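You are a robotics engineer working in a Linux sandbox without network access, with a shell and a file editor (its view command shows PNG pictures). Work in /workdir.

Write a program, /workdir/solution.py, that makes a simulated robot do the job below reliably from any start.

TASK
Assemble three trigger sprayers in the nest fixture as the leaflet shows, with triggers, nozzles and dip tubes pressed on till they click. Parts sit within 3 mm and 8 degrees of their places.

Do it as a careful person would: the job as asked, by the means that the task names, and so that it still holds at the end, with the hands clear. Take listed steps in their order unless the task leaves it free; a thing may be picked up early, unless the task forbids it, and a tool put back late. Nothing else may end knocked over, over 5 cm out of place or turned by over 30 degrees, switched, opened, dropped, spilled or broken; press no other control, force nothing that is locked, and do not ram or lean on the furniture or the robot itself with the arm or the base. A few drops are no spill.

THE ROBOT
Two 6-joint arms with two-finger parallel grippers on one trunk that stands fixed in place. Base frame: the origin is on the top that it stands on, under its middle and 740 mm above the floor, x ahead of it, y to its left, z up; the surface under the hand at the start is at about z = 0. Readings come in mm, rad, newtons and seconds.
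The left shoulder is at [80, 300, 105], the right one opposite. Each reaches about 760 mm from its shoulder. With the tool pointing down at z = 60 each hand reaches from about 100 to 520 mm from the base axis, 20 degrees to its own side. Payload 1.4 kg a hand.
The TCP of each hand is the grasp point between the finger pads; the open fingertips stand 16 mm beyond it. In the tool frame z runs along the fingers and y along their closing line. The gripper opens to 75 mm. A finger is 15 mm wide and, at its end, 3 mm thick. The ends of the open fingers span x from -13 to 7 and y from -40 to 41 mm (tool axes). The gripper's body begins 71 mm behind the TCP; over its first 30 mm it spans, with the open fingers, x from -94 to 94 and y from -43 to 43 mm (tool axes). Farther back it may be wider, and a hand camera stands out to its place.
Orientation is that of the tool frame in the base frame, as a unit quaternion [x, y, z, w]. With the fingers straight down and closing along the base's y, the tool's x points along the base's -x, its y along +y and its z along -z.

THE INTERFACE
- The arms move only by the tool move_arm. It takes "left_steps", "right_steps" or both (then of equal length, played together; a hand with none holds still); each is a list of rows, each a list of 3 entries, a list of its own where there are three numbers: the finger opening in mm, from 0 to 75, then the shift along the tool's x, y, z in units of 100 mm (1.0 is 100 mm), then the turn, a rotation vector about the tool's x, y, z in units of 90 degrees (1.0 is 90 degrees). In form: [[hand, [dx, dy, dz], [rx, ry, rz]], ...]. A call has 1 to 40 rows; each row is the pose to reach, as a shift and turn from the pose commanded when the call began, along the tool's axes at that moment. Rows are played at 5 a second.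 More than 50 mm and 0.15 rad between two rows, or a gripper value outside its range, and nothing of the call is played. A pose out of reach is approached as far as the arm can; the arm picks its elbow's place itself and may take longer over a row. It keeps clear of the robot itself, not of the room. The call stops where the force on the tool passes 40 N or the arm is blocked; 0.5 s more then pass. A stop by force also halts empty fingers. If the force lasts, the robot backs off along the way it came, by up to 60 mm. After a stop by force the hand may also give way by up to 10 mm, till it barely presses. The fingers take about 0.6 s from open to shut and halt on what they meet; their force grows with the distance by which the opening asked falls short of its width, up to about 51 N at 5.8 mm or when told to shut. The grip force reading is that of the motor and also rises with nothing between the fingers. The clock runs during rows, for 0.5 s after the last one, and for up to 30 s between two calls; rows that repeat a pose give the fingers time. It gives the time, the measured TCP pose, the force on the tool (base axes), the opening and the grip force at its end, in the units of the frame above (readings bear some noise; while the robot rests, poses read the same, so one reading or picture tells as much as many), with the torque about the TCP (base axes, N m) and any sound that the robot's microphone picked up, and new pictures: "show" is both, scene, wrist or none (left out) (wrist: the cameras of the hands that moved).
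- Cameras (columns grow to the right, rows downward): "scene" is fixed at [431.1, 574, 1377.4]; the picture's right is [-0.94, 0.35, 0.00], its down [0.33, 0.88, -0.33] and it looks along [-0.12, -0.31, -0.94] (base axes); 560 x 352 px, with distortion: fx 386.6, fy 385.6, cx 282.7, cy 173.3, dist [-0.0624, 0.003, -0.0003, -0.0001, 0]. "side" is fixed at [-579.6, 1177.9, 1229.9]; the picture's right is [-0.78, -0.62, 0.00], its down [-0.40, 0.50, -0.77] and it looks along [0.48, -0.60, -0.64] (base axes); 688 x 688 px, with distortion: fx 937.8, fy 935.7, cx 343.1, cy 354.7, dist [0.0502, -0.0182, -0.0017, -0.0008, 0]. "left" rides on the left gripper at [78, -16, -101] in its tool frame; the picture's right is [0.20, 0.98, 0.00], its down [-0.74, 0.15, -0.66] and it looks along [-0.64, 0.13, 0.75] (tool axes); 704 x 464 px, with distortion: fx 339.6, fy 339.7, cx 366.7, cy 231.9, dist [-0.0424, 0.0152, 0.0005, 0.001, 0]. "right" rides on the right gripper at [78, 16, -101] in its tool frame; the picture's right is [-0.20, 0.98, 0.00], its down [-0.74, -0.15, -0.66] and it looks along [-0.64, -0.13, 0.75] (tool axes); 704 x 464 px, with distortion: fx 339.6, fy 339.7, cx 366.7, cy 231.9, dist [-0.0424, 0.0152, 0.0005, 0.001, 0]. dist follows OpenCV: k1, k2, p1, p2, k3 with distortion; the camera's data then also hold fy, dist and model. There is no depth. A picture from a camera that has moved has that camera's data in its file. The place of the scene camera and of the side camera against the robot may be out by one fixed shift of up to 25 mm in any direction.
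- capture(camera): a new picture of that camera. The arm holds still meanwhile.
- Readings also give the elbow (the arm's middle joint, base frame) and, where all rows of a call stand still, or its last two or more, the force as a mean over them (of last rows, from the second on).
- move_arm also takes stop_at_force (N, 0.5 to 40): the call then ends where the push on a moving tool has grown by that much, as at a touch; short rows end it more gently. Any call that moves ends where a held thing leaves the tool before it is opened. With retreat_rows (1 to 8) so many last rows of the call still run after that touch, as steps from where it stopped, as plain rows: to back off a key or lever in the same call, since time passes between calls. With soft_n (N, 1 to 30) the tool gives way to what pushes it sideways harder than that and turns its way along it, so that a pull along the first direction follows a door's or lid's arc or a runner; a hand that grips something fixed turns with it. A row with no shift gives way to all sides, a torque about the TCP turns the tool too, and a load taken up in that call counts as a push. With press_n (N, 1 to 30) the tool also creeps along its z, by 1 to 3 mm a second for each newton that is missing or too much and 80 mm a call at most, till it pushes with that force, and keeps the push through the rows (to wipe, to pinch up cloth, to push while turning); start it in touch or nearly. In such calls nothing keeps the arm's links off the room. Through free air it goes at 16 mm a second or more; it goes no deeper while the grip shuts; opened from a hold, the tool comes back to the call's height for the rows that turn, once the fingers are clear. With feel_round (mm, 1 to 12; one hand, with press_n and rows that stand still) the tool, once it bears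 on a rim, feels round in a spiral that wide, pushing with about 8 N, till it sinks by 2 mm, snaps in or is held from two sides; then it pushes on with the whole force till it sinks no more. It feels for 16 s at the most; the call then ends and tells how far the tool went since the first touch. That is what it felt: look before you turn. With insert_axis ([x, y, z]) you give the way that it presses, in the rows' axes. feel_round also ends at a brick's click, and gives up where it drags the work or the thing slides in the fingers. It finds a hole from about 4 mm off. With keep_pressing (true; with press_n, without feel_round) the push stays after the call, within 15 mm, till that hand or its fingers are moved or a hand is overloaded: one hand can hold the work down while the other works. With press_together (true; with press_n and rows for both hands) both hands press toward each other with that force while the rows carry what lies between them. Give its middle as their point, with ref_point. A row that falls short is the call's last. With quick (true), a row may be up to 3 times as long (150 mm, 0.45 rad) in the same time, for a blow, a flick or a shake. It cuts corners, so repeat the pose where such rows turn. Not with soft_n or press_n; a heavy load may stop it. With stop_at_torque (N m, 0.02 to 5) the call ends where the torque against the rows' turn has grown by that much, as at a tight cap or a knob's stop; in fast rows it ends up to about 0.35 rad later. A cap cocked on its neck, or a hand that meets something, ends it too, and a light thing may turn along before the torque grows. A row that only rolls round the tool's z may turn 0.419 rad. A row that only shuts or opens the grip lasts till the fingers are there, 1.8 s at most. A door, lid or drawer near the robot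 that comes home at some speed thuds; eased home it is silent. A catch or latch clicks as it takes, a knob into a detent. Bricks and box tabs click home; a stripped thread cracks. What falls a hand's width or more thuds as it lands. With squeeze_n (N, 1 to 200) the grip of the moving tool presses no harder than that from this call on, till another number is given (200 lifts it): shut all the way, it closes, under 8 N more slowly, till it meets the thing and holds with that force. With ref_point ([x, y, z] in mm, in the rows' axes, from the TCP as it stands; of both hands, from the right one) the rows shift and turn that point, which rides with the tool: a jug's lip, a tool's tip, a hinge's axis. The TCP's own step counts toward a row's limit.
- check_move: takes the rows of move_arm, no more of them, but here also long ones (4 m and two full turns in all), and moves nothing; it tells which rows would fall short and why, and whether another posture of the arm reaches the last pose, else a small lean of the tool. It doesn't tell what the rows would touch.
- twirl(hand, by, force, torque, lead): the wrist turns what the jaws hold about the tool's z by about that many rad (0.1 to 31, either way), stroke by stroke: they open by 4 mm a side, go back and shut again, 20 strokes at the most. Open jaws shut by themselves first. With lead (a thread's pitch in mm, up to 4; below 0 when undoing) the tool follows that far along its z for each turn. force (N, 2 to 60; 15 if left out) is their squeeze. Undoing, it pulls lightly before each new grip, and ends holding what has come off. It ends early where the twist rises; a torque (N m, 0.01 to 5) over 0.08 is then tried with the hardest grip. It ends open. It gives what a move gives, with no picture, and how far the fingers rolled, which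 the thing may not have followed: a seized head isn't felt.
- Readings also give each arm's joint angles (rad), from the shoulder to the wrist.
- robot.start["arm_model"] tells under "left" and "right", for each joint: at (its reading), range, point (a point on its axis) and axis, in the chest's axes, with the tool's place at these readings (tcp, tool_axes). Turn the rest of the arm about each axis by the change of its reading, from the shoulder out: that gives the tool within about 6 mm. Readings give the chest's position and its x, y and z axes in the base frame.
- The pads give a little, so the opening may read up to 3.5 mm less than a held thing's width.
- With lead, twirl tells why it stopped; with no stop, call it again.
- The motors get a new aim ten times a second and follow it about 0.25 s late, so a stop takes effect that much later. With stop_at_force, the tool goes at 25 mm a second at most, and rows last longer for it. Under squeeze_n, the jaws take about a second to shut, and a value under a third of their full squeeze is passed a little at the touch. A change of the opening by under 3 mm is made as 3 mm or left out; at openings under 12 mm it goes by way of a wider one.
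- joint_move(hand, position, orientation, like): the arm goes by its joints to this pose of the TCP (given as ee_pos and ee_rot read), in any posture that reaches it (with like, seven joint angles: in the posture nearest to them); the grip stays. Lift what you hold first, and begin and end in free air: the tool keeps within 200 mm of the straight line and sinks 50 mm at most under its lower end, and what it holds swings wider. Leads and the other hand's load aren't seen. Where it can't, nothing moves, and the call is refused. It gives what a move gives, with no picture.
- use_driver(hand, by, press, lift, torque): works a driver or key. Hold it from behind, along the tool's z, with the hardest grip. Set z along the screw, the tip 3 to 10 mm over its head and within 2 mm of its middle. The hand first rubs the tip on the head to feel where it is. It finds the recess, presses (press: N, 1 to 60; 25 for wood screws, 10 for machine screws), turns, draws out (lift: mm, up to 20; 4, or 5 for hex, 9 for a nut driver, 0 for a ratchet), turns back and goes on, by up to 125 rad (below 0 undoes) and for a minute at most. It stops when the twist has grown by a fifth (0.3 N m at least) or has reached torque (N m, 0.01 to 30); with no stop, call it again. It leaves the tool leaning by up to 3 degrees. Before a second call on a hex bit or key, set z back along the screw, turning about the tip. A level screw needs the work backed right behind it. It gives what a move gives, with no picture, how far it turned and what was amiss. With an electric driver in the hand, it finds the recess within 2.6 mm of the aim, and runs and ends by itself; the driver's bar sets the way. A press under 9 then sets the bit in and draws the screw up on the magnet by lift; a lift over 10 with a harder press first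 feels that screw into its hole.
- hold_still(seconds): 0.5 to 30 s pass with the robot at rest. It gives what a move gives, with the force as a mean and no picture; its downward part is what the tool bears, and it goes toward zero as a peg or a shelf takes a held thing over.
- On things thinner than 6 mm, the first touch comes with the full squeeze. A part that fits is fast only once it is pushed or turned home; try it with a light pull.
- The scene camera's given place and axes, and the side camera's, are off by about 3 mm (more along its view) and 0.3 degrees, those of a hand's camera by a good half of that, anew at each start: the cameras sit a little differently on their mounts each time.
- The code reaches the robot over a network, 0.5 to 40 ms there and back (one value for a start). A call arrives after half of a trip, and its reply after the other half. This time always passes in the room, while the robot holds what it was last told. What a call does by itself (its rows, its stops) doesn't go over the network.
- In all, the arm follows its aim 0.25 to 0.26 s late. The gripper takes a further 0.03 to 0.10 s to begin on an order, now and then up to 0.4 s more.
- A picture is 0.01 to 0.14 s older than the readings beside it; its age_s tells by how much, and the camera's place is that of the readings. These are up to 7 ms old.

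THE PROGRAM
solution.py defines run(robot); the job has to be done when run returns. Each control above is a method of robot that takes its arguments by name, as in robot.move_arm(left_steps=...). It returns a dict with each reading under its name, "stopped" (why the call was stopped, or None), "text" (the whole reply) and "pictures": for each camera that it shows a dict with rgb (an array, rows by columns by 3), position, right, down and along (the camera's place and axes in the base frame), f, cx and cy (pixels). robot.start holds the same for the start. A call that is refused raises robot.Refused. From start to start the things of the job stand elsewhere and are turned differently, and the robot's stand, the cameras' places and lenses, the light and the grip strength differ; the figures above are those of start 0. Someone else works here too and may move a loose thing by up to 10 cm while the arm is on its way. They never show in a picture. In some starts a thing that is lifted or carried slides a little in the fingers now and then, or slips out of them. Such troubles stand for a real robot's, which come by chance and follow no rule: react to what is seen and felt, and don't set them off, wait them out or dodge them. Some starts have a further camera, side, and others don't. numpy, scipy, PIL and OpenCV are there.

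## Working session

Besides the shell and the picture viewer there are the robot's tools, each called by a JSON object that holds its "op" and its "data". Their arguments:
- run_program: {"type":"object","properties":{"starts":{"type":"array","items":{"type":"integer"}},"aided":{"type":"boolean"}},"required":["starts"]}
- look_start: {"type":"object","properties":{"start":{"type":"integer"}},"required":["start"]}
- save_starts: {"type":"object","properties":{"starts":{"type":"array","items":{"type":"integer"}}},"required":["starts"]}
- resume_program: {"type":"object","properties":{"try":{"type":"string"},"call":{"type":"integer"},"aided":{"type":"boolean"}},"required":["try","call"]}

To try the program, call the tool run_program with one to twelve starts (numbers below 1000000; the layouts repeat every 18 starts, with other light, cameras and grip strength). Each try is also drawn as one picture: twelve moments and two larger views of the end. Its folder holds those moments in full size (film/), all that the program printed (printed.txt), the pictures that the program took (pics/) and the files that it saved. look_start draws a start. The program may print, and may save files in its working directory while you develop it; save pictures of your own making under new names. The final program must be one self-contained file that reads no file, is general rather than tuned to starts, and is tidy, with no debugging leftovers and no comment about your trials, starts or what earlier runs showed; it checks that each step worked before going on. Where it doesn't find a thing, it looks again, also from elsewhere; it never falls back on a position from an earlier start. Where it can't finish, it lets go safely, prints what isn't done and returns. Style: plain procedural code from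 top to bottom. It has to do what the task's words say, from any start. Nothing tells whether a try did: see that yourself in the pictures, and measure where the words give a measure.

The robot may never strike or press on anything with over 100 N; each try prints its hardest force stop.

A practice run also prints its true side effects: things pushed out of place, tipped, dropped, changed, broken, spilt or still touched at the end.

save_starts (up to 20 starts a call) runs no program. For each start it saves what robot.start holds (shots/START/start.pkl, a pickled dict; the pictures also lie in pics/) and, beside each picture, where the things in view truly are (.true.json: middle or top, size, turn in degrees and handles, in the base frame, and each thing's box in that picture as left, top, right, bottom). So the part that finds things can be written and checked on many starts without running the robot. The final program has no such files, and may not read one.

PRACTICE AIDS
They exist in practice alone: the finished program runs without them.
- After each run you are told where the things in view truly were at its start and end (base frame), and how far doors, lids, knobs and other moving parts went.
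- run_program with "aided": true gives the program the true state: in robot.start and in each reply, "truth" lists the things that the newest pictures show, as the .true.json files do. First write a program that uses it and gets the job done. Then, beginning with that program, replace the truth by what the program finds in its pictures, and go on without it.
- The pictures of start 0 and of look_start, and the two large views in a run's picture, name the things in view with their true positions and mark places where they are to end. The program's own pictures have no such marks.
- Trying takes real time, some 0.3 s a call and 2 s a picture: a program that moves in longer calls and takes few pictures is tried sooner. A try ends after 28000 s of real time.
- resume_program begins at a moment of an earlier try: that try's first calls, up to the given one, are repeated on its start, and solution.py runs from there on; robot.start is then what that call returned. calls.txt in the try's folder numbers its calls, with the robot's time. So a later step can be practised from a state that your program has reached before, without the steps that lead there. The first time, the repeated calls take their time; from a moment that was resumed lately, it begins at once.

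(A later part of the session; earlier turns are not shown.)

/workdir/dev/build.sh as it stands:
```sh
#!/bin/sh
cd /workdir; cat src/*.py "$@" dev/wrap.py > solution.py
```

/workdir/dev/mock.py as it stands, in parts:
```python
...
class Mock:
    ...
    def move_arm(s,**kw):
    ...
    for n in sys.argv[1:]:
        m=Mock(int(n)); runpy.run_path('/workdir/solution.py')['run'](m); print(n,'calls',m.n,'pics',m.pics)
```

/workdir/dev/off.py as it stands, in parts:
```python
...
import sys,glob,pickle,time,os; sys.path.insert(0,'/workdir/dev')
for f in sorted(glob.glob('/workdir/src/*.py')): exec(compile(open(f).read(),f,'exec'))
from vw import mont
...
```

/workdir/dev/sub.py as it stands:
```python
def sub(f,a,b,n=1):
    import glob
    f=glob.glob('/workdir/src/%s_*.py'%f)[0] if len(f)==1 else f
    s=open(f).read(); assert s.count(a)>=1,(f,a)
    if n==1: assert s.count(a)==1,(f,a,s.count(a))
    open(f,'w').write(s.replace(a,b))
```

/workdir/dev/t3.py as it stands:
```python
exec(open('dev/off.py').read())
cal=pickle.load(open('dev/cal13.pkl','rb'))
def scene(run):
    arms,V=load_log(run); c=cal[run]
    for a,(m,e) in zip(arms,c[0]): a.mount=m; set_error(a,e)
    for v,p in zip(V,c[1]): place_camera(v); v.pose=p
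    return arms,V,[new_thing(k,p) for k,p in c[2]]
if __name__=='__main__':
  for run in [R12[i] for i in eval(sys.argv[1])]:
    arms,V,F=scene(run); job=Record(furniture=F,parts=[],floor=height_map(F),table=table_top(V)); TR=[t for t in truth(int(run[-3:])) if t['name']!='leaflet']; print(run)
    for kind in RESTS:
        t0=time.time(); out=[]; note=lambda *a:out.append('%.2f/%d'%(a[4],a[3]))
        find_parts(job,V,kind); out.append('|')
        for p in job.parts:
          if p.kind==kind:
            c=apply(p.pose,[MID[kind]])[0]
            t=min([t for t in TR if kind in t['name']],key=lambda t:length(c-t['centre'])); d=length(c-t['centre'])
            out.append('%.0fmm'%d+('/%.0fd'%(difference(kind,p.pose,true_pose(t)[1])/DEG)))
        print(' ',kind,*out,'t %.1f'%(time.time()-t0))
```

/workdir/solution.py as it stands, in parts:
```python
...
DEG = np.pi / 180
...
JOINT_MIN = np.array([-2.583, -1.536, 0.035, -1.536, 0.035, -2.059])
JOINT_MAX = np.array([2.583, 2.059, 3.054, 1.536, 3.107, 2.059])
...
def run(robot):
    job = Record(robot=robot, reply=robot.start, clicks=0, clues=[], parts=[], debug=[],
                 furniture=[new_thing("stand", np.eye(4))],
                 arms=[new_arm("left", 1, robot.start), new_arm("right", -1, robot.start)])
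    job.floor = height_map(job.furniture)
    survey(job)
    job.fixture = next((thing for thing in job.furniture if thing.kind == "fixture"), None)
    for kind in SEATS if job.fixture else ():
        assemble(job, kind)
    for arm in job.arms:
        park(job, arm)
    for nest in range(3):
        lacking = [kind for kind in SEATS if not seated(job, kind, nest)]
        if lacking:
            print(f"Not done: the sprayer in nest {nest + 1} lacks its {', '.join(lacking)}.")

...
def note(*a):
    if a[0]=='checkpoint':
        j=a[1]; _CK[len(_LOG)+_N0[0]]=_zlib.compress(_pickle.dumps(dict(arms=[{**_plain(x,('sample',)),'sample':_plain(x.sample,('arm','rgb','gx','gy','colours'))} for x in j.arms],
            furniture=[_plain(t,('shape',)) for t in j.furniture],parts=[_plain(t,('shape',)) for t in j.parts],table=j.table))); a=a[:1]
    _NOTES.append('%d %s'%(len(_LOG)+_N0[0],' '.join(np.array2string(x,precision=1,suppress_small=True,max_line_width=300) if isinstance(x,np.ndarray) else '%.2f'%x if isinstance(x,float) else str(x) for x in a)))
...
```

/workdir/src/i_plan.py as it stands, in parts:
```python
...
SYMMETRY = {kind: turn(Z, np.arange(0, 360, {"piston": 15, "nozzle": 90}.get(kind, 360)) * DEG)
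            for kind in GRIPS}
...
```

```bash
cd /workdir && cat > dev/p.py <<'EOF'
from sub import sub
sub('i','''            if kind in SYMMETRY:
                same = left[0].reshape((-1, 16, 1) if kind == "piston" else (-1, 4, 4))
                same[:] = same.min(1, keepdims=True)
''','''            upright = left[0].reshape(-1, fold, 16 // fold)
            upright[:] = upright.min(1, keepdims=True)
''')
sub('i','''    onward, costs = direct, []
''','''    onward, costs, fold = direct, [], min(len(SYMMETRY[kind]), 16)
''')
EOF
cd dev && python3 p.py && cd .. ; (OMP_NUM_THREADS=1 python3 dev/t6.py 'range(0,5)' > /tmp/a.txt 2>&1 & OMP_NUM_THREADS=1 python3 dev/t6.py 'range(5,len(R12))' > /tmp/b.txt 2>&1; wait; cat /tmp/a.txt /tmp/b.txt | cut -c1-200); dev/build.sh
```

```text
s0 bod L0 L1 l13(14>15) R0 t10 | pis L2 R3 R4 t1 | tri L8 L17 r28(6>6) L10 t2 | noz L2 L2 L3 t1 | tub l23(10>12) L4 l25(10>12) L5 l25(10>12) L5 t2 | 
s1 bod L0 l13(14>15) R0 MISSING t7 | pis L2 R2 L2 t2 | tri L13 r19(13>13) L7 r21(3>3) L8 t4 | noz R2 L3 MISSING t0 | tub l23(9>12) L5 l25(9>12) L5 l25(10>12) L5 t3 | 
s3 bod L1 L1 L3 t4 | pis L2 L2 R2 t2 | tri L8 L10 L16 t1 | noz L2 R5 R13 t1 | tub l24(9>12) L4 l24(10>12) L4 l25(10>12) L5 t3 | 
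s5 bod L5 l17(17>35) L2 ASIDE(body@560,545) L1 t13 | pis L1 L2 L2 t1 | tri L6 l18(26>-6) L5 l20(23>23) L5 t3 | noz L2 L3 L8 t1 | tub l23(10>12) L4 l25(10>12) L5 l25(10>12) L5 t2 | 
s6 bod L0 L1 l15(15>15) L2 t10 | pis L2 L2 L2 t1 | tri L5 r15(13>13) L3 r19(-16>-16) L4 t4 | noz L2 L2 L4 t1 | tub l24(9>12) L4 l25(10>12) L4 l25(9>12) L5 t3 | 
s11 bod L1 r13(14>15) L0 l14(4>4) L1 t12 | pis L1 L2 L7 t1 | tri L5 r18(-3>-3) L4 r19(6>6) L6 t3 | noz L2 L2 L4 t1 | tub l23(10>12) L4 l25(9>12) L5 l25(10>12) L5 t2 | 
s12 bod L1 L1 l13(4>4) R0 t9 | pis L2 R2 R2 t1 | tri R8 l19(6>6) L7 r24(16>16) L9 t4 | noz L2 L2 R2 t1 | tub l22(9>12) L4 l23(9>12) L4 l23(9>12) L4 t3 | 
s13 bod R4 L6 l17(-24>-24) L0 t9 | pis L2 L2 L2 t2 | tri r20(3>3) L7 l21(-3>-3) L7 l22(-3>-3) L8 t5 | noz L2 L2 R3 t1 | tub l23(9>12) L4 l23(9>12) L4 l25(10>12) L5 t2 | 
s14 bod L0 L1 l13(14>15) R0 t10 | pis L2 R2 R6 t1 | tri L7 L9 L10 t1 | noz L2 L3 L7 t1 | tub l22(10>12) L4 l23(10>12) L4 l24(10>12) L5 t2 | 
s17 bod L0 L1 l14(-2>24) R1 t7 | pis R2 L2 L19 t1 | tri l20(6>6) L7 r21(6>6) L8 l24(-6>-6) L10 t5 | noz L2 L2 R4 t1 | tub l22(9>12) L4 l23(9>12) L4 l24(9>12) L4 t3 | 
```

{"op": "run_program", "data": {"starts": [79,87,92,99], "aided": true}}

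```text
start 79: the program ran to its end; ended at 1010 s after 635 calls; force stops 0; side effects: none; picture: runs/026_start79/film.png
truly, at the start (base frame, mm): sprayer body middle [319.0, 191.0, 35.0], turned 35.0 degrees; pump piston middle [170.0, -336.0, 10.0], turned -15.0 degrees; sprayer body middle [180.0, 46.0, 35.0], turned 56.0 degrees; pump piston middle [260.0, 151.0, 10.0], turned -168.0 degrees; sprayer body middle [311.0, 78.0, 35.0], turned 0.0 degrees; pump piston middle [535.0, -239.0, 10.0], turned 71.0 degrees; blue trigger middle [500.0, -265.0, 7.0], turned 167.0 degrees; blue nozzle middle [325.0, 8.0, 8.0], turned -157.0 degrees; dip tube middle [285.0, 384.0, 20.0], turned -90.0 degrees; blue trigger middle [107.0, -188.0, 7.0], turned -118.0 degrees; blue nozzle middle [323.0, -194.0, 16.0], turned -180.0 degrees; dip tube middle [285.0, 336.0, 20.0], turned -90.0 degrees; blue trigger middle [429.0, -60.0, 13.0], turned -156.0 degrees; blue nozzle middle [307.0, -110.0, 16.0], turned 92.0 degrees; dip tube middle [285.0, 288.0, 20.0], turned -90.0 degrees; leaflet middle [623.0, 42.0, 133.0], turned -99.0 degrees
truly, at the end (base frame, mm): sprayer body middle [422.0, 185.0, 51.0], turned -90.0 degrees; pump piston middle [416.0, 101.0, 61.0], turned -120.0 degrees; sprayer body middle [421.0, 100.0, 51.0], turned -90.0 degrees; pump piston middle [417.0, 185.0, 61.0], turned -151.0 degrees; sprayer body middle [422.0, 15.0, 51.0], turned -90.0 degrees; pump piston middle [417.0, 14.0, 61.0], turned 66.0 degrees; blue trigger middle [420.0, 185.0, 76.0], turned -90.0 degrees; blue nozzle middle [435.0, 185.0, 84.0], turned -90.0 degrees; dip tube middle [344.0, 100.0, 45.0], turned -90.0 degrees; blue trigger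 middle [420.0, 15.0, 76.0], turned -91.0 degrees; blue nozzle middle [435.0, 15.0, 84.0], turned 91.0 degrees; dip tube middle [344.0, 185.0, 45.0], turned -90.0 degrees; blue trigger middle [420.0, 100.0, 76.0], turned -91.0 degrees; blue nozzle middle [435.0, 100.0, 84.0], turned 89.0 degrees; dip tube middle [344.0, 15.0, 45.0], turned -90.0 degrees
VERDICT OK ['0.54', '0.53', '0.65']
calls 634 pics 137 cpu 82 RETRY:199 SLID:432

start 87: the program ran to its end; ended at 1085 s after 642 calls; force stops 0; side effects: none; picture: runs/026_start87/film.png
truly, at the start (base frame, mm): sprayer body middle [461.0, 463.0, 35.0], turned 153.0 degrees; pump piston middle [121.0, 91.0, 10.0], turned -18.0 degrees; sprayer body middle [188.0, 196.0, 35.0], turned -177.0 degrees; pump piston middle [225.0, 22.0, 10.0], turned 72.0 degrees; sprayer body middle [262.0, 476.0, 39.0], turned 72.0 degrees; pump piston middle [196.0, -8.0, 10.0], turned 83.0 degrees; blue trigger middle [428.0, -309.0, 7.0], turned 116.0 degrees; blue nozzle middle [59.0, -74.0, 8.0], turned 129.0 degrees; dip tube middle [185.0, 384.0, 20.0], turned -90.0 degrees; blue trigger middle [332.0, -123.0, 7.0], turned -162.0 degrees; blue nozzle middle [332.0, -58.0, 8.0], turned 35.0 degrees; dip tube middle [185.0, 336.0, 20.0], turned -90.0 degrees; blue trigger middle [242.0, 216.0, 7.0], turned 169.0 degrees; blue nozzle middle [-21.0, -127.0, 8.0], turned 134.0 degrees; dip tube middle [185.0, 288.0, 20.0], turned -90.0 degrees; leaflet middle [498.0, -10.0, 133.0], turned -99.0 degrees
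truly, at the end (base frame, mm): sprayer body middle [322.0, 15.0, 51.0], turned -90.0 degrees; pump piston middle [317.0, 14.0, 61.0], turned -98.0 degrees; sprayer body middle [322.0, 184.0, 51.0], turned -90.0 degrees; pump piston middle [317.0, 100.0, 61.0], turned 125.0 degrees; sprayer body middle [322.0, 100.0, 51.0], turned -90.0 degrees; pump piston middle [317.0, 185.0, 61.0], turned 150.0 degrees; blue trigger middle [320.0, 100.0, 76.0], turned -90.0 degrees; blue nozzle middle [335.0, 100.0, 84.0], turned 89.0 degrees; dip tube middle [244.0, 184.0, 45.0], turned -90.0 degrees; blue trigger middle [320.0, 15.0, 76.0], turned -90.0 degrees; blue nozzle middle [335.0, 184.0, 84.0], turned 89.0 degrees; dip tube middle [244.0, 15.0, 45.0], turned -90.0 degrees; blue trigger middle [320.0, 185.0, 76.0], turned -90.0 degrees; blue nozzle middle [335.0, 15.0, 84.0], turned 179.0 degrees; dip tube middle [244.0, 100.0, 45.0], turned -90.0 degrees
VERDICT OK ['0.51', '0.51', '0.50']
calls 641 pics 139 cpu 92

start 92: the program ran to its end; ended at 994 s after 643 calls; force stops 0; side effects: none; picture: runs/026_start92/film.png
truly, at the start (base frame, mm): sprayer body middle [166.0, 508.0, 35.0], turned -42.0 degrees; pump piston middle [465.0, -107.0, 10.0], turned 174.0 degrees; sprayer body middle [230.0, 282.0, 35.0], turned 20.0 degrees; pump piston middle [181.0, 151.0, 10.0], turned 118.0 degrees; sprayer body middle [306.0, 611.0, 35.0], turned 151.0 degrees; blue trigger middle [534.0, -183.0, 7.0], turned 23.0 degrees; blue nozzle middle [254.0, -221.0, 8.0], turned -73.0 degrees; dip tube middle [285.0, 484.0, 20.0], turned -90.0 degrees; blue trigger middle [496.0, 113.0, 7.0], turned 23.0 degrees; blue nozzle middle [315.0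, -113.0, 16.0], turned -35.0 degrees; dip tube middle [285.0, 436.0, 20.0], turned -90.0 degrees; blue trigger middle [93.0, -134.0, 7.0], turned -107.0 degrees; blue nozzle middle [281.0, -158.0, 16.0], turned 136.0 degrees; dip tube middle [285.0, 388.0, 20.0], turned -90.0 degrees; leaflet middle [645.0, 150.0, 133.0], turned -94.0 degrees
truly, at the end (base frame, mm): sprayer body middle [422.0, 285.0, 51.0], turned -90.0 degrees; pump piston middle [417.0, 284.0, 61.0], turned -139.0 degrees; sprayer body middle [422.0, 201.0, 51.0], turned -90.0 degrees; pump piston middle [418.0, 114.0, 61.0], turned 136.0 degrees; sprayer body middle [422.0, 115.0, 51.0], turned -90.0 degrees; pump piston middle [417.0, 201.0, 61.0], turned -103.0 degrees; blue trigger middle [420.0, 201.0, 76.0], turned -90.0 degrees; blue nozzle middle [435.0, 115.0, 84.0], turned -91.0 degrees; dip tube middle [344.0, 115.0, 45.0], turned -90.0 degrees; blue trigger middle [420.0, 115.0, 76.0], turned -90.0 degrees; blue nozzle middle [435.0, 285.0, 84.0], turned 0.0 degrees; dip tube middle [344.0, 201.0, 45.0], turned -90.0 degrees; blue trigger middle [420.0, 285.0, 76.0], turned -91.0 degrees; blue nozzle middle [435.0, 201.0, 84.0], turned 180.0 degrees; dip tube middle [344.0, 285.0, 45.0], turned -90.0 degrees
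VERDICT OK ['0.53', '0.53', '0.54']
calls 642 pics 139 cpu 74 FORGET:126 SLID:168 PUT ASIDE:337 MAKE ROOM:326 WEDGED:630

start 99: the program ran to its end; ended at 1118 s after 697 calls; force stops 0; side effects: none; picture: runs/026_start99/film.png
truly, at the start (base frame, mm): sprayer body middle [299.0, 554.0, 35.0], turned 2.0 degrees; pump piston middle [361.0, -269.0, 10.0], turned 33.0 degrees; sprayer body middle [220.0, 507.0, 32.0], turned 2.0 degrees; pump piston middle [451.0, -26.0, 10.0], turned 174.0 degrees; sprayer body middle [299.0, 175.0, 35.0], turned 112.0 degrees; pump piston middle [472.0, -103.0, 10.0], turned 174.0 degrees; blue trigger middle [261.0, -250.0, 8.0], turned 157.0 degrees; blue nozzle middle [374.0, -143.0, 16.0], turned -153.0 degrees; dip tube middle [285.0, 434.0, 20.0], turned -90.0 degrees; blue trigger middle [155.0, 120.0, 7.0], turned 101.0 degrees; blue nozzle middle [281.0, 80.0, 8.0], turned -120.0 degrees; dip tube middle [285.0, 386.0, 20.0], turned -90.0 degrees; blue trigger middle [514.0, -267.0, 7.0], turned -32.0 degrees; blue nozzle middle [435.0, -108.0, 9.0], turned 76.0 degrees; dip tube middle [285.0, 338.0, 20.0], turned -90.0 degrees; leaflet middle [620.0, 123.0, 133.0], turned -83.0 degrees
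truly, at the end (base frame, mm): sprayer body middle [422.0, 235.0, 51.0], turned -90.0 degrees; pump piston middle [417.0, 64.0, 61.0], turned 32.0 degrees; sprayer body middle [422.0, 150.0, 51.0], turned -90.0 degrees; pump piston middle [417.0, 150.0, 61.0], turned -149.0 degrees; sprayer body middle [422.0, 65.0, 51.0], turned -90.0 degrees; pump piston middle [417.0, 236.0, 61.0], turned -145.0 degrees; blue trigger middle [420.0, 236.0, 76.0], turned -90.0 degrees; blue nozzle middle [435.0, 64.0, 84.0], turned -180.0 degrees; dip tube middle [344.0, 65.0, 45.0], turned -90.0 degrees; blue trigger middle [420.0, 150.0, 76.0], turned -90.0 degrees; blue nozzle middle [435.0, 235.0, 84.0], turned -90.0 degrees; dip tube middle [344.0, 150.0, 45.0], turned -90.0 degrees; blue trigger middle [420.0, 65.0, 76.0], turned -90.0 degrees; blue nozzle middle [435.0, 150.0, 84.0], turned 89.0 degrees; dip tube middle [344.0, 236.0, 45.0], turned -90.0 degrees
VERDICT OK ['0.52', '0.53', '0.55']
calls 696 pics 149 cpu 100 RETRY:603,612,621 WEDGED:602
```

```bash
cd /workdir && grep -n "nan" src/*.py; cat > dev/p.py <<'EOF'
from sub import sub
sub('c','JOINT_MIN = np.array([-2.583, -1.536, 0.035, -1.536, 0.035, -2.059])','JOINT_MIN = np.array([-2.583, -1.536, 0.445, -1.536, 0.035, -2.059])    # the elbow is kept bent')
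sub('c','"""Joint angles for tool poses; nan where the arm is too short."""','"""Joint angles for tool poses; beyond the elbow\'s limit where the arm is too short."""')
sub('c','np.arccos(np.where(np.abs(fold) < 0.97, fold, np.nan))','np.arccos(np.clip(fold, -1, 1))')
sub('c','np.nan_to_num(np.minimum(both - JOINT_MIN, JOINT_MAX - both).min((0, -1)), nan=-1.0)','np.minimum(both - JOINT_MIN, JOINT_MAX - both).min((0, -1))')
sub('j','np.nan_to_num(q)','q')
sub('c','''        job.reply = job.robot.move_arm(**options, **{arm.name + "_steps": [
            [float(arm.opening), (s[:3] / 100).tolist(), (s[3:] / (90 * DEG)).tolist()]
            for s in steps]})
''','''        try:
            job.reply = job.robot.move_arm(**options, **{arm.name + "_steps": [
                [float(arm.opening), (s[:3] / 100).tolist(), (s[3:] / (90 * DEG)).tolist()]
                for s in steps]})
        except job.robot.Refused:
            note("STOP refused")
            return False
''')
EOF
cd dev && python3 p.py && cd .. && cat > dev/final.py <<'EOF'
"""src/*.py -> solution.py without the development notes"""
import glob,re,ast
s=''.join(open(f).read() for f in sorted(glob.glob('/workdir/src/*.py')))
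s=re.sub(r'^ *(note\(|job\.debug\.append).*\n','',s,flags=re.M).replace(' debug=[],','')
s=re.sub(r'\n+(# -{20,})',r'\n\n\n\1',s)
s=re.sub(r'\n{4,}','\n\n\n',s)
tree=ast.parse(s); assert 'note' not in s and 'debug' not in s
open('/workdir/solution.py','w').write(s)
L=s.split('\n'); print(len(L),'lines; too long:',[i+1 for i,l in enumerate(L) if len(l)>100])
names=[n.name for n in tree.body if isinstance(n,ast.FunctionDef)]+[x.id for n in tree.body if isinstance(n,ast.Assign) for t in n.targets for x in ast.walk(t) if isinstance(x,ast.Name)]
print('unused',[n for n in names if len(re.findall(r'\b%s\b'%n,s))<2],'twice',{n for n in names if names.count(n)>1})
for f in ast.walk(tree):
    if isinstance(f,ast.FunctionDef):
        st={x.id for x in ast.walk(f) if isinstance(x,ast.Name) and isinstance(x.ctx,ast.Store)}|{a.arg for a in f.args.args}
        ld={x.id for x in ast.walk(f) if isinstance(x,ast.Name) and isinstance(x.ctx,ast.Load)}
        if st-ld-{'_'}: print('unused local',f.name,st-ld-{'_'})
        if st&set(names): print('shadows',f.name,st&set(names))
EOF
python3 dev/final.py; dev/build.sh
```

```text
src/c_arm.py:34:    """Joint angles for tool poses; nan where the arm is too short."""
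src/c_arm.py:43:    elbow = np.arccos(np.where(np.abs(fold) < 0.97, fold, np.nan))
src/c_arm.py:54:    return np.nan_to_num(np.minimum(both - JOINT_MIN, JOINT_MAX - both).min((0, -1)), nan=-1.0)
src/j_act.py:146:    room = headroom(obstacles(job), arm, np.nan_to_num(q), 75)[:, 2]
2263 lines; too long: [224, 277, 560, 802, 1047, 1178, 1203, 1589, 1698, 2187]
unused [] twice set()
shadows follow {'run'}
shadows edge_misses {'pick'}
shadows likely_places {'possible'}
shadows wrong_way_round {'facing'}
```

{"op": "run_program", "data": {"starts": [144,145,146,147,148,149,150,151,152,153,154,155], "aided": true}}

```text
start 144: the program ran to its end; ended at 1027 s after 632 calls; force stops 0; side effects: none; picture: runs/027_start144/film.png
truly, at the start (base frame, mm): sprayer body middle [438.0, 565.0, 35.0], turned 78.0 degrees; pump piston middle [153.0, 13.0, 10.0], turned 55.0 degrees; sprayer body middle [196.0, 475.0, 32.0], turned -29.0 degrees; pump piston middle [197.0, -158.0, 10.0], turned 154.0 degrees; sprayer body middle [521.0, 382.0, 35.0], turned -60.0 degrees; pump piston middle [208.0, -277.0, 10.0], turned 22.0 degrees; blue trigger middle [309.0, -120.0, 15.0], turned -128.0 degrees; blue nozzle middle [313.0, -41.0, 8.0], turned -167.0 degrees; dip tube middle [285.0, 384.0, 20.0], turned -90.0 degrees; blue trigger middle [167.0, -233.0, 7.0], turned 168.0 degrees; dip tube middle [285.0, 336.0, 20.0], turned -90.0 degrees; blue trigger middle [144.0, -36.0, 7.0], turned -158.0 degrees; blue nozzle middle [335.0, 102.0, 8.0], turned 151.0 degrees; dip tube middle [285.0, 288.0, 20.0], turned -90.0 degrees; leaflet middle [611.0, 116.0, 133.0], turned -94.0 degrees
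truly, at the end (base frame, mm): sprayer body middle [422.0, 15.0, 51.0], turned -90.0 degrees; pump piston middle [417.0, 185.0, 61.0], turned 118.0 degrees; sprayer body middle [422.0, 100.0, 51.0], turned -90.0 degrees; pump piston middle [417.0, 15.0, 61.0], turned 75.0 degrees; sprayer body middle [422.0, 184.0, 51.0], turned -90.0 degrees; pump piston middle [417.0, 100.0, 61.0], turned -29.0 degrees; blue trigger middle [420.0, 100.0, 76.0], turned -90.0 degrees; blue nozzle middle [435.0, 184.0, 84.0], turned -90.0 degrees; dip tube middle [344.0, 15.0, 45.0], turned -90.0 degrees; blue trigger middle [420.0, 15.0, 76.0], turned -91.0 degrees; blue nozzle middle [435.0, 100.0, 84.0], turned 0.0 degrees; dip tube middle [344.0, 100.0, 45.0], turned -90.0 degrees; blue trigger middle [420.0, 184.0, 76.0], turned -90.0 degrees; blue nozzle middle [435.0, 15.0, 84.0], turned 179.0 degrees; dip tube middle [344.0, 184.0, 45.0], turned -90.0 degrees
VERDICT OK ['0.56', '0.49', '0.52']
calls 631 pics 140 cpu 105 RETRY:610 out of reach:50

start 145: the program ran to its end; ended at 1109 s after 677 calls; force stops 0; side effects: none; picture: runs/027_start145/film.png
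truly, at the start (base frame, mm): sprayer body middle [273.0, 480.0, 35.0], turned -16.0 degrees; pump piston middle [235.0, -32.0, 10.0], turned -114.0 degrees; sprayer body middle [505.0, 516.0, 35.0], turned 115.0 degrees; pump piston middle [419.0, -214.0, 10.0], turned 39.0 degrees; sprayer body middle [155.0, 186.0, 35.0], turned -59.0 degrees; pump piston middle [257.0, -120.0, 18.0], turned 148.0 degrees; blue trigger middle [168.0, -134.0, 7.0], turned 100.0 degrees; blue nozzle middle [284.0, 188.0, 8.0], turned 105.0 degrees; dip tube middle [235.0, 384.0, 20.0], turned -90.0 degrees; blue trigger middle [252.0, 21.0, 7.0], turned 135.0 degrees; dip tube middle [235.0, 336.0, 20.0], turned -90.0 degrees; blue trigger middle [469.0, -235.0, 7.0], turned 152.0 degrees; blue nozzle middle [143.0, 39.0, 8.0], turned -115.0 degrees; dip tube middle [235.0, 288.0, 20.0], turned -90.0 degrees; leaflet middle [564.0, 56.0, 133.0], turned -99.0 degrees
truly, at the end (base frame, mm): sprayer body middle [372.0, 185.0, 51.0], turned -90.0 degrees; pump piston middle [367.0, 185.0, 61.0], turned -49.0 degrees; sprayer body middle [372.0, 15.0, 51.0], turned -90.0 degrees; pump piston middle [367.0, 15.0, 61.0], turned 29.0 degrees; sprayer body middle [372.0, 100.0, 51.0], turned -90.0 degrees; pump piston middle [367.0, 100.0, 61.0], turned -150.0 degrees; blue trigger middle [370.0, 185.0, 76.0], turned -90.0 degrees; blue nozzle middle [385.0, 185.0, 84.0], turned 89.0 degrees; dip tube middle [294.0, 15.0, 45.0], turned -90.0 degrees; blue trigger middle [370.0, 100.0, 76.0], turned -90.0 degrees; blue nozzle middle [385.0, 100.0, 84.0], turned -1.0 degrees; dip tube middle [294.0, 100.0, 45.0], turned -90.0 degrees; blue trigger middle [370.0, 15.0, 76.0], turned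 -90.0 degrees; blue nozzle middle [385.0, 15.0, 84.0], turned -179.0 degrees; dip tube middle [294.0, 185.0, 45.0], turned -90.0 degrees
VERDICT OK ['0.52', '0.59', '0.53']
calls 676 pics 147 cpu 90 RETRY:210,219 WEDGED:561

start 146: the program ran to its end; ended at 994 s after 641 calls; force stops 0; side effects: none; picture: runs/027_start146/film.png
truly, at the start (base frame, mm): sprayer body middle [166.0, 508.0, 35.0], turned -42.0 degrees; pump piston middle [465.0, -107.0, 10.0], turned 174.0 degrees; sprayer body middle [230.0, 282.0, 35.0], turned 20.0 degrees; pump piston middle [181.0, 151.0, 10.0], turned 118.0 degrees; sprayer body middle [306.0, 611.0, 35.0], turned 151.0 degrees; pump piston middle [495.0, 35.0, 10.0], turned -114.0 degrees; blue trigger middle [534.0, -183.0, 7.0], turned 23.0 degrees; blue nozzle middle [254.0, -221.0, 8.0], turned -73.0 degrees; dip tube middle [285.0, 484.0, 20.0], turned -90.0 degrees; blue trigger middle [496.0, 113.0, 7.0], turned 23.0 degrees; blue nozzle middle [315.0, -113.0, 16.0], turned -35.0 degrees; dip tube middle [285.0, 436.0, 20.0], turned -90.0 degrees; blue trigger middle [93.0, -134.0, 7.0], turned -107.0 degrees; blue nozzle middle [281.0, -158.0, 16.0], turned 136.0 degrees; dip tube middle [285.0, 388.0, 20.0], turned -90.0 degrees; leaflet middle [645.0, 150.0, 133.0], turned -94.0 degrees
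truly, at the end (base frame, mm): sprayer body middle [422.0, 284.0, 51.0], turned -90.0 degrees; pump piston middle [417.0, 285.0, 61.0], turned -135.0 degrees; sprayer body middle [422.0, 200.0, 51.0], turned -90.0 degrees; pump piston middle [417.0, 115.0, 61.0], turned 123.0 degrees; sprayer body middle [422.0, 115.0, 51.0], turned -90.0 degrees; pump piston middle [417.0, 200.0, 61.0], turned -105.0 degrees; blue trigger middle [420.0, 285.0, 76.0], turned -91.0 degrees; blue nozzle middle [435.0, 115.0, 84.0], turned -90.0 degrees; dip tube middle [344.0, 115.0, 45.0], turned -90.0 degrees; blue trigger middle [420.0, 115.0, 76.0], turned -91.0 degrees; blue nozzle middle [435.0, 284.0, 84.0], turned -1.0 degrees; dip tube middle [344.0, 200.0, 45.0], turned -90.0 degrees; blue trigger middle [420.0, 200.0, 76.0], turned -90.0 degrees; blue nozzle middle [435.0, 200.0, 84.0], turned -180.0 degrees; dip tube middle [344.0, 284.0, 45.0], turned -90.0 degrees
VERDICT OK ['0.54', '0.54', '0.55']
calls 640 pics 138 cpu 72 FAILED:330 RETRY:565 PUT ASIDE:343 MAKE ROOM:324,331

start 147: the program ran to its end; ended at 917 s after 527 calls; force stops 0; side effects: none; picture: runs/027_start147/film.png
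truly, at the start (base frame, mm): sprayer body middle [124.0, 488.0, 35.0], turned -101.0 degrees; pump piston middle [298.0, -135.0, 18.0], turned 49.0 degrees; sprayer body middle [186.0, 158.0, 32.0], turned -72.0 degrees; pump piston middle [122.0, -103.0, 10.0], turned -11.0 degrees; sprayer body middle [294.0, 78.0, 35.0], turned 132.0 degrees; pump piston middle [270.0, 203.0, 10.0], turned -162.0 degrees; blue trigger middle [349.0, -198.0, 15.0], turned 154.0 degrees; blue nozzle middle [64.0, 56.0, 8.0], turned -105.0 degrees; dip tube middle [235.0, 434.0, 20.0], turned -90.0 degrees; blue trigger middle [141.0, -8.0, 7.0], turned 102.0 degrees; blue nozzle middle [259.0, -139.0, 16.0], turned 90.0 degrees; dip tube middle [235.0, 386.0, 20.0], turned -90.0 degrees; blue trigger middle [312.0, -71.0, 15.0], turned -178.0 degrees; blue nozzle middle [217.0, 37.0, 8.0], turned -54.0 degrees; dip tube middle [235.0, 338.0, 20.0], turned -90.0 degrees; leaflet middle [568.0, 174.0, 133.0], turned -81.0 degrees
truly, at the end (base frame, mm): sprayer body middle [372.0, 235.0, 51.0], turned -90.0 degrees; pump piston middle [345.0, 26.0, 21.0], turned -115.0 degrees; sprayer body middle [371.0, 65.0, 51.0], turned -90.0 degrees; pump piston middle [368.0, 235.0, 61.0], turned 90.0 degrees; sprayer body middle [372.0, 150.0, 51.0], turned -90.0 degrees; pump piston middle [367.0, 150.0, 61.0], turned -163.0 degrees; blue trigger middle [349.0, -198.0, 15.0], turned 154.0 degrees; blue nozzle middle [64.0, 56.0, 8.0], turned -105.0 degrees; dip tube middle [235.0, 434.0, 20.0], turned -90.0 degrees; blue trigger middle [370.0, 235.0, 76.0], turned -90.0 degrees; blue nozzle middle [385.0, 150.0, 84.0], turned 90.0 degrees; dip tube middle [294.0, 150.0, 45.0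], turned -90.0 degrees; blue trigger middle [370.0, 150.0, 76.0], turned -90.0 degrees; blue nozzle middle [385.0, 235.0, 84.0], turned 0.0 degrees; dip tube middle [294.0, 235.0, 45.0], turned -90.0 degrees
Not done: the sprayer in nest 1 lacks its piston, trigger, nozzle, tube.
VERDICT ('BAD', 3, [('piston', None), ('trigger', None), ('nozzle', None), ('tube', None)]) ['0.50', '0.51']
calls 526 pics 132 cpu 114 FORGET:230,235,263,282,289,291 RETRY:68,77,88 SLID:91,340 MAKE ROOM:261,286,289,291 STOP:229

start 148: the program ran to its end; ended at 1025 s after 645 calls; force stops 0; side effects: none; picture: runs/027_start148/film.png
truly, at the start (base frame, mm): sprayer body middle [193.0, 194.0, 35.0], turned 82.0 degrees; pump piston middle [403.0, -111.0, 10.0], turned -17.0 degrees; sprayer body middle [580.0, 448.0, 35.0], turned -163.0 degrees; pump piston middle [294.0, 147.0, 10.0], turned 35.0 degrees; sprayer body middle [269.0, 568.0, 35.0], turned -120.0 degrees; pump piston middle [150.0, 16.0, 10.0], turned 165.0 degrees; blue trigger middle [233.0, -252.0, 8.0], turned 154.0 degrees; blue nozzle middle [240.0, 115.0, 8.0], turned -79.0 degrees; dip tube middle [235.0, 434.0, 20.0], turned -90.0 degrees; blue trigger middle [102.0, 40.0, 7.0], turned 89.0 degrees; blue nozzle middle [107.0, -72.0, 8.0], turned 61.0 degrees; dip tube middle [235.0, 386.0, 20.0], turned -90.0 degrees; blue trigger middle [280.0, -138.0, 19.0], turned 139.0 degrees; blue nozzle middle [438.0, -28.0, 8.0], turned 18.0 degrees; dip tube middle [235.0, 338.0, 20.0], turned -90.0 degrees; leaflet middle [586.0, 47.0, 133.0], turned -92.0 degrees
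truly, at the end (base frame, mm): sprayer body middle [372.0, 64.0, 51.0], turned -90.0 degrees; pump piston middle [368.0, 64.0, 61.0], turned 30.0 degrees; sprayer body middle [372.0, 149.0, 51.0], turned -90.0 degrees; pump piston middle [367.0, 235.0, 61.0], turned 70.0 degrees; sprayer body middle [372.0, 235.0, 51.0], turned -90.0 degrees; pump piston middle [367.0, 149.0, 61.0], turned -122.0 degrees; blue trigger middle [370.0, 150.0, 76.0], turned -91.0 degrees; blue nozzle middle [385.0, 235.0, 84.0], turned -1.0 degrees; dip tube middle [294.0, 235.0, 45.0], turned -90.0 degrees; blue trigger middle [370.0, 235.0, 76.0], turned -90.0 degrees; blue nozzle middle [385.0, 149.0, 84.0], turned 179.0 degrees; dip tube middle [294.0, 149.0, 45.0], turned -90.0 degrees; blue trigger middle [370.0, 64.0, 76.0], turned -89.0 degrees; blue nozzle middle [385.0, 65.0, 84.0], turned -1.0 degrees; dip tube middle [294.0, 64.0, 45.0], turned -90.0 degrees
VERDICT OK ['0.56', '0.56', '0.54']
calls 644 pics 140 cpu 99 PUT ASIDE:337 MAKE ROOM:324

start 149: the program ran to its end; ended at 1078 s after 681 calls; force stops 1, the hardest at 40 N; side effects: none; picture: runs/027_start149/film.png
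truly, at the start (base frame, mm): sprayer body middle [370.0, 694.0, 34.0], turned 99.0 degrees; pump piston middle [285.0, 356.0, 10.0], turned -92.0 degrees; sprayer body middle [564.0, 571.0, 32.0], turned 177.0 degrees; pump piston middle [485.0, 130.0, 10.0], turned -118.0 degrees; sprayer body middle [167.0, 312.0, 35.0], turned -147.0 degrees; pump piston middle [327.0, 193.0, 10.0], turned -133.0 degrees; blue trigger middle [106.0, -22.0, 7.0], turned 116.0 degrees; blue nozzle middle [242.0, 176.0, 8.0], turned -134.0 degrees; dip tube middle [285.0, 584.0, 20.0], turned -90.0 degrees; blue trigger middle [561.0, 6.0, 7.0], turned 36.0 degrees; blue nozzle middle [289.0, -198.0, 8.0], turned 114.0 degrees; dip tube middle [285.0, 536.0, 20.0], turned -90.0 degrees; blue trigger middle [352.0, 263.0, 11.0], turned 75.0 degrees; blue nozzle middle [246.0, 74.0, 16.0], turned -132.0 degrees; dip tube middle [285.0, 488.0, 20.0], turned -90.0 degrees; leaflet middle [639.0, 280.0, 133.0], turned -87.0 degrees
truly, at the end (base frame, mm): sprayer body middle [422.0, 215.0, 51.0], turned -90.0 degrees; pump piston middle [418.0, 385.0, 61.0], turned -120.0 degrees; sprayer body middle [422.0, 385.0, 51.0], turned -90.0 degrees; pump piston middle [417.0, 215.0, 61.0], turned -92.0 degrees; sprayer body middle [422.0, 300.0, 51.0], turned -90.0 degrees; pump piston middle [417.0, 300.0, 61.0], turned -112.0 degrees; blue trigger middle [420.0, 215.0, 76.0], turned -91.0 degrees; blue nozzle middle [435.0, 300.0, 84.0], turned -90.0 degrees; dip tube middle [344.0, 384.0, 45.0], turned -90.0 degrees; blue trigger middle [420.0, 385.0, 76.0], turned -90.0 degrees; blue nozzle middle [435.0, 385.0, 84.0], turned 180.0 degrees; dip tube middle [344.0, 215.0, 45.0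], turned -90.0 degrees; blue trigger middle [420.0, 300.0, 76.0], turned -91.0 degrees; blue nozzle middle [435.0, 215.0, 84.0], turned -91.0 degrees; dip tube middle [344.0, 300.0, 45.0], turned -90.0 degrees
VERDICT OK ['0.51', '0.50', '0.51']
calls 680 pics 150 cpu 100 FORGET:104 RETRY:250 SLID:508 STOP:504

start 150: the program ran to its end; ended at 1045 s after 659 calls; force stops 0; side effects: none; picture: runs/027_start150/film.png
truly, at the start (base frame, mm): sprayer body middle [325.0, 297.0, 35.0], turned 4.0 degrees; pump piston middle [459.0, -8.0, 10.0], turned 74.0 degrees; sprayer body middle [512.0, 465.0, 35.0], turned 150.0 degrees; pump piston middle [319.0, 157.0, 10.0], turned 105.0 degrees; sprayer body middle [198.0, 255.0, 35.0], turned -162.0 degrees; pump piston middle [388.0, -23.0, 18.0], turned -62.0 degrees; blue trigger middle [174.0, -224.0, 7.0], turned 82.0 degrees; blue nozzle middle [206.0, 67.0, 8.0], turned -80.0 degrees; dip tube middle [285.0, 484.0, 20.0], turned -90.0 degrees; blue trigger middle [530.0, -163.0, 7.0], turned 111.0 degrees; blue nozzle middle [503.0, -111.0, 8.0], turned 136.0 degrees; dip tube middle [285.0, 436.0, 20.0], turned -90.0 degrees; blue trigger middle [280.0, -97.0, 15.0], turned 139.0 degrees; blue nozzle middle [301.0, 79.0, 8.0], turned -177.0 degrees; dip tube middle [285.0, 388.0, 20.0], turned -90.0 degrees; leaflet middle [603.0, 154.0, 133.0], turned -89.0 degrees
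truly, at the end (base frame, mm): sprayer body middle [422.0, 200.0, 51.0], turned -90.0 degrees; pump piston middle [417.0, 115.0, 61.0], turned 107.0 degrees; sprayer body middle [422.0, 115.0, 51.0], turned -90.0 degrees; pump piston middle [417.0, 285.0, 61.0], turned 138.0 degrees; sprayer body middle [422.0, 285.0, 51.0], turned -90.0 degrees; pump piston middle [417.0, 200.0, 61.0], turned -20.0 degrees; blue trigger middle [420.0, 115.0, 76.0], turned -90.0 degrees; blue nozzle middle [435.0, 285.0, 84.0], turned -2.0 degrees; dip tube middle [344.0, 115.0, 45.0], turned -90.0 degrees; blue trigger middle [420.0, 200.0, 76.0], turned -90.0 degrees; blue nozzle middle [435.0, 115.0, 84.0], turned 179.0 degrees; dip tube middle [344.0, 200.0, 45.0], turned -90.0 degrees; blue trigger middle [420.0, 285.0, 76.0], turned -90.0 degrees; blue nozzle middle [435.0, 200.0, 84.0], turned -92.0 degrees; dip tube middle [344.0, 285.0, 45.0], turned -90.0 degrees
VERDICT OK ['0.57', '0.54', '0.56']
calls 658 pics 143 cpu 81 FORGET:360 STOP:359

start 151: the program ran to its end; ended at 1019 s after 629 calls; force stops 0; side effects: none; picture: runs/027_start151/film.png
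truly, at the start (base frame, mm): sprayer body middle [319.0, 191.0, 35.0], turned 35.0 degrees; pump piston middle [170.0, -336.0, 10.0], turned -15.0 degrees; sprayer body middle [180.0, 46.0, 35.0], turned 56.0 degrees; pump piston middle [260.0, 151.0, 10.0], turned -168.0 degrees; sprayer body middle [311.0, 78.0, 35.0], turned 0.0 degrees; pump piston middle [535.0, -239.0, 10.0], turned 71.0 degrees; blue trigger middle [500.0, -265.0, 7.0], turned 167.0 degrees; blue nozzle middle [325.0, 8.0, 8.0], turned -157.0 degrees; dip tube middle [285.0, 384.0, 20.0], turned -90.0 degrees; blue trigger middle [107.0, -188.0, 7.0], turned -118.0 degrees; blue nozzle middle [323.0, -194.0, 16.0], turned -180.0 degrees; dip tube middle [285.0, 336.0, 20.0], turned -90.0 degrees; blue trigger middle [429.0, -60.0, 13.0], turned -156.0 degrees; blue nozzle middle [307.0, -110.0, 16.0], turned 92.0 degrees; dip tube middle [285.0, 288.0, 20.0], turned -90.0 degrees; leaflet middle [623.0, 42.0, 133.0], turned -99.0 degrees
truly, at the end (base frame, mm): sprayer body middle [422.0, 185.0, 51.0], turned -90.0 degrees; pump piston middle [417.0, 100.0, 61.0], turned -120.0 degrees; sprayer body middle [422.0, 100.0, 51.0], turned -90.0 degrees; pump piston middle [417.0, 184.0, 61.0], turned -142.0 degrees; sprayer body middle [422.0, 15.0, 51.0], turned -90.0 degrees; pump piston middle [417.0, 15.0, 61.0], turned 59.0 degrees; blue trigger middle [420.0, 15.0, 76.0], turned -91.0 degrees; blue nozzle middle [435.0, 185.0, 84.0], turned -91.0 degrees; dip tube middle [344.0, 15.0, 45.0], turned -90.0 degrees; blue trigger middle [420.0, 100.0, 76.0], turned -90.0 degrees; blue nozzle middle [435.0, 15.0, 84.0], turned 91.0 degrees; dip tube middle [344.0, 100.0, 45.0], turned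 -90.0 degrees; blue trigger middle [420.0, 185.0, 76.0], turned -90.0 degrees; blue nozzle middle [435.0, 100.0, 84.0], turned 90.0 degrees; dip tube middle [344.0, 185.0, 45.0], turned -90.0 degrees
VERDICT OK ['0.52', '0.50', '0.73']
calls 628 pics 135 cpu 72

start 152: the program ran to its end; ended at 1016 s after 634 calls; force stops 0; side effects: none; picture: runs/027_start152/film.png
truly, at the start (base frame, mm): sprayer body middle [153.0, 113.0, 15.0], turned -154.0 degrees; pump piston middle [445.0, -137.0, 10.0], turned 95.0 degrees; sprayer body middle [310.0, 178.0, 32.0], turned 4.0 degrees; pump piston middle [234.0, 59.0, 10.0], turned 164.0 degrees; sprayer body middle [224.0, 182.0, 35.0], turned -115.0 degrees; pump piston middle [293.0, 15.0, 10.0], turned 90.0 degrees; blue trigger middle [233.0, -30.0, 7.0], turned 60.0 degrees; blue nozzle middle [36.0, -88.0, 8.0], turned -179.0 degrees; dip tube middle [235.0, 384.0, 20.0], turned -90.0 degrees; blue trigger middle [208.0, 108.0, 7.0], turned 125.0 degrees; blue nozzle middle [404.0, -114.0, 8.0], turned -156.0 degrees; dip tube middle [235.0, 336.0, 20.0], turned -90.0 degrees; blue trigger middle [304.0, -163.0, 15.0], turned -147.0 degrees; blue nozzle middle [281.0, 89.0, 8.0], turned 72.0 degrees; dip tube middle [235.0, 288.0, 20.0], turned -90.0 degrees; leaflet middle [585.0, 158.0, 133.0], turned -85.0 degrees
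truly, at the end (base frame, mm): sprayer body middle [372.0, 100.0, 51.0], turned -90.0 degrees; pump piston middle [367.0, 15.0, 61.0], turned 80.0 degrees; sprayer body middle [372.0, 14.0, 51.0], turned -90.0 degrees; pump piston middle [367.0, 100.0, 61.0], turned -132.0 degrees; sprayer body middle [372.0, 184.0, 51.0], turned -90.0 degrees; pump piston middle [367.0, 184.0, 61.0], turned 137.0 degrees; blue trigger middle [370.0, 184.0, 76.0], turned -90.0 degrees; blue nozzle middle [385.0, 100.0, 84.0], turned 178.0 degrees; dip tube middle [294.0, 100.0, 45.0], turned -90.0 degrees; blue trigger middle [370.0, 100.0, 76.0], turned -90.0 degrees; blue nozzle middle [385.0, 14.0, 84.0], turned -180.0 degrees; dip tube middle [294.0, 14.0, 45.0], turned -90.0 degrees; blue trigger middle [370.0, 14.0, 76.0], turned -90.0 degrees; blue nozzle middle [385.0, 184.0, 84.0], turned 179.0 degrees; dip tube middle [294.0, 184.0, 45.0], turned -90.0 degrees
VERDICT OK ['0.50', '0.51', '0.49']
calls 633 pics 135 cpu 81 FORGET:99

start 153: the program ran to its end; ended at 1105 s after 691 calls; force stops 0; side effects: none; picture: runs/027_start153/film.png
truly, at the start (base frame, mm): sprayer body middle [299.0, 554.0, 35.0], turned 2.0 degrees; pump piston middle [361.0, -269.0, 10.0], turned 33.0 degrees; sprayer body middle [220.0, 507.0, 32.0], turned 2.0 degrees; pump piston middle [451.0, -26.0, 10.0], turned 174.0 degrees; sprayer body middle [299.0, 175.0, 35.0], turned 112.0 degrees; pump piston middle [472.0, -103.0, 10.0], turned 174.0 degrees; blue trigger middle [261.0, -250.0, 8.0], turned 157.0 degrees; blue nozzle middle [374.0, -143.0, 16.0], turned -153.0 degrees; dip tube middle [285.0, 434.0, 20.0], turned -90.0 degrees; blue trigger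 middle [155.0, 120.0, 7.0], turned 101.0 degrees; blue nozzle middle [281.0, 80.0, 8.0], turned -120.0 degrees; dip tube middle [285.0, 386.0, 20.0], turned -90.0 degrees; blue trigger middle [514.0, -267.0, 7.0], turned -32.0 degrees; blue nozzle middle [435.0, -108.0, 9.0], turned 76.0 degrees; dip tube middle [285.0, 338.0, 20.0], turned -90.0 degrees; leaflet middle [620.0, 123.0, 133.0], turned -83.0 degrees
truly, at the end (base frame, mm): sprayer body middle [421.0, 235.0, 51.0], turned -90.0 degrees; pump piston middle [417.0, 64.0, 61.0], turned 33.0 degrees; sprayer body middle [422.0, 150.0, 51.0], turned -90.0 degrees; pump piston middle [417.0, 235.0, 61.0], turned -150.0 degrees; sprayer body middle [422.0, 65.0, 51.0], turned -90.0 degrees; pump piston middle [418.0, 150.0, 61.0], turned -149.0 degrees; blue trigger middle [420.0, 64.0, 76.0], turned -90.0 degrees; blue nozzle middle [435.0, 65.0, 84.0], turned -179.0 degrees; dip tube middle [344.0, 150.0, 45.0], turned -90.0 degrees; blue trigger middle [420.0, 235.0, 76.0], turned -89.0 degrees; blue nozzle middle [434.0, 235.0, 84.0], turned -90.0 degrees; dip tube middle [344.0, 65.0, 45.0], turned -90.0 degrees; blue trigger middle [420.0, 150.0, 76.0], turned -90.0 degrees; blue nozzle middle [435.0, 150.0, 84.0], turned 89.0 degrees; dip tube middle [344.0, 234.0, 45.0], turned -90.0 degrees
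VERDICT OK ['0.51', '0.51', '0.51']
calls 690 pics 147 cpu 90 SLID:195

start 154: the program ran to its end; ended at 1102 s after 683 calls; force stops 0; side effects: none; picture: runs/027_start154/film.png
truly, at the start (base frame, mm): sprayer body middle [592.0, 396.0, 35.0], turned -75.0 degrees; pump piston middle [342.0, -147.0, 18.0], turned -32.0 degrees; sprayer body middle [288.0, 564.0, 32.0], turned -177.0 degrees; pump piston middle [182.0, -248.0, 10.0], turned -149.0 degrees; sprayer body middle [205.0, 30.0, 35.0], turned 131.0 degrees; pump piston middle [293.0, -327.0, 10.0], turned 67.0 degrees; blue trigger middle [220.0, -264.0, 8.0], turned 116.0 degrees; blue nozzle middle [487.0, -122.0, 8.0], turned -7.0 degrees; dip tube middle [285.0, 384.0, 20.0], turned -90.0 degrees; blue trigger middle [308.0, 113.0, 7.0], turned -130.0 degrees; blue nozzle middle [490.0, -86.0, 8.0], turned 94.0 degrees; dip tube middle [285.0, 336.0, 20.0], turned -90.0 degrees; blue trigger middle [501.0, -232.0, 7.0], turned -88.0 degrees; blue nozzle middle [182.0, -176.0, 8.0], turned -89.0 degrees; dip tube middle [285.0, 288.0, 20.0], turned -90.0 degrees; leaflet middle [645.0, 59.0, 133.0], turned -96.0 degrees
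truly, at the end (base frame, mm): sprayer body middle [422.0, 185.0, 51.0], turned -90.0 degrees; pump piston middle [418.0, 100.0, 61.0], turned -60.0 degrees; sprayer body middle [422.0, 15.0, 51.0], turned -90.0 degrees; pump piston middle [417.0, 185.0, 61.0], turned -66.0 degrees; sprayer body middle [422.0, 100.0, 51.0], turned -90.0 degrees; pump piston middle [417.0, 15.0, 61.0], turned 77.0 degrees; blue trigger middle [420.0, 100.0, 76.0], turned -90.0 degrees; blue nozzle middle [435.0, 185.0, 84.0], turned 90.0 degrees; dip tube middle [344.0, 185.0, 45.0], turned -90.0 degrees; blue trigger middle [420.0, 15.0, 76.0], turned -90.0 degrees; blue nozzle middle [435.0, 100.0, 84.0], turned 180.0 degrees; dip tube middle [344.0, 100.0, 45.0], turned -90.0 degrees; blue trigger middle [420.0, 185.0, 76.0], turned -90.0 degrees; blue nozzle middle [435.0, 15.0, 84.0], turned -89.0 degrees; dip tube middle [344.0, 15.0, 45.0], turned -91.0 degrees
VERDICT OK ['0.53', '0.51', '0.52']
calls 682 pics 147 cpu 89 FORGET:127 RETRY:226 SLID:257

start 155: the program ran to its end; ended at 1325 s after 802 calls; force stops 0; side effects: none; picture: runs/027_start155/film.png
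truly, at the start (base frame, mm): sprayer body middle [303.0, 562.0, 35.0], turned 12.0 degrees; pump piston middle [295.0, 153.0, 10.0], turned 142.0 degrees; sprayer body middle [323.0, 301.0, 35.0], turned 129.0 degrees; pump piston middle [467.0, -67.0, 10.0], turned 84.0 degrees; sprayer body middle [299.0, 102.0, 35.0], turned 88.0 degrees; pump piston middle [159.0, 235.0, 10.0], turned -82.0 degrees; blue trigger middle [98.0, 85.0, 7.0], turned -97.0 degrees; blue nozzle middle [160.0, 31.0, 8.0], turned -129.0 degrees; dip tube middle [285.0, 484.0, 20.0], turned -90.0 degrees; blue trigger middle [336.0, -259.0, 7.0], turned -140.0 degrees; blue nozzle middle [358.0, 97.0, 8.0], turned 156.0 degrees; dip tube middle [285.0, 436.0, 20.0], turned -90.0 degrees; blue trigger middle [204.0, -203.0, 7.0], turned -31.0 degrees; blue nozzle middle [223.0, 99.0, 8.0], turned -172.0 degrees; dip tube middle [285.0, 388.0, 20.0], turned -90.0 degrees; leaflet middle [639.0, 146.0, 133.0], turned -97.0 degrees
truly, at the end (base frame, mm): sprayer body middle [422.0, 284.0, 51.0], turned -90.0 degrees; pump piston middle [417.0, 285.0, 61.0], turned 174.0 degrees; sprayer body middle [422.0, 200.0, 51.0], turned -90.0 degrees; pump piston middle [417.0, 201.0, 61.0], turned 118.0 degrees; sprayer body middle [422.0, 115.0, 51.0], turned -90.0 degrees; pump piston middle [418.0, 115.0, 61.0], turned 66.0 degrees; blue trigger middle [420.0, 285.0, 76.0], turned -90.0 degrees; blue nozzle middle [435.0, 284.0, 84.0], turned -90.0 degrees; dip tube middle [344.0, 115.0, 45.0], turned -90.0 degrees; blue trigger middle [420.0, 200.0, 76.0], turned -90.0 degrees; blue nozzle middle [435.0, 115.0, 84.0], turned -179.0 degrees; dip tube middle [344.0, 200.0, 45.0], turned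 -90.0 degrees; blue trigger middle [420.0, 115.0, 76.0], turned -90.0 degrees; blue nozzle middle [435.0, 200.0, 84.0], turned -91.0 degrees; dip tube middle [344.0, 284.0, 45.0], turned -90.0 degrees
VERDICT OK ['0.52', '0.52', '0.52']
calls 801 pics 173 cpu 98 FORGET:112,128,299,747 FAILED:329,474,480,485,491 MAKE ROOM:481 STOP:111,127,298,746
```

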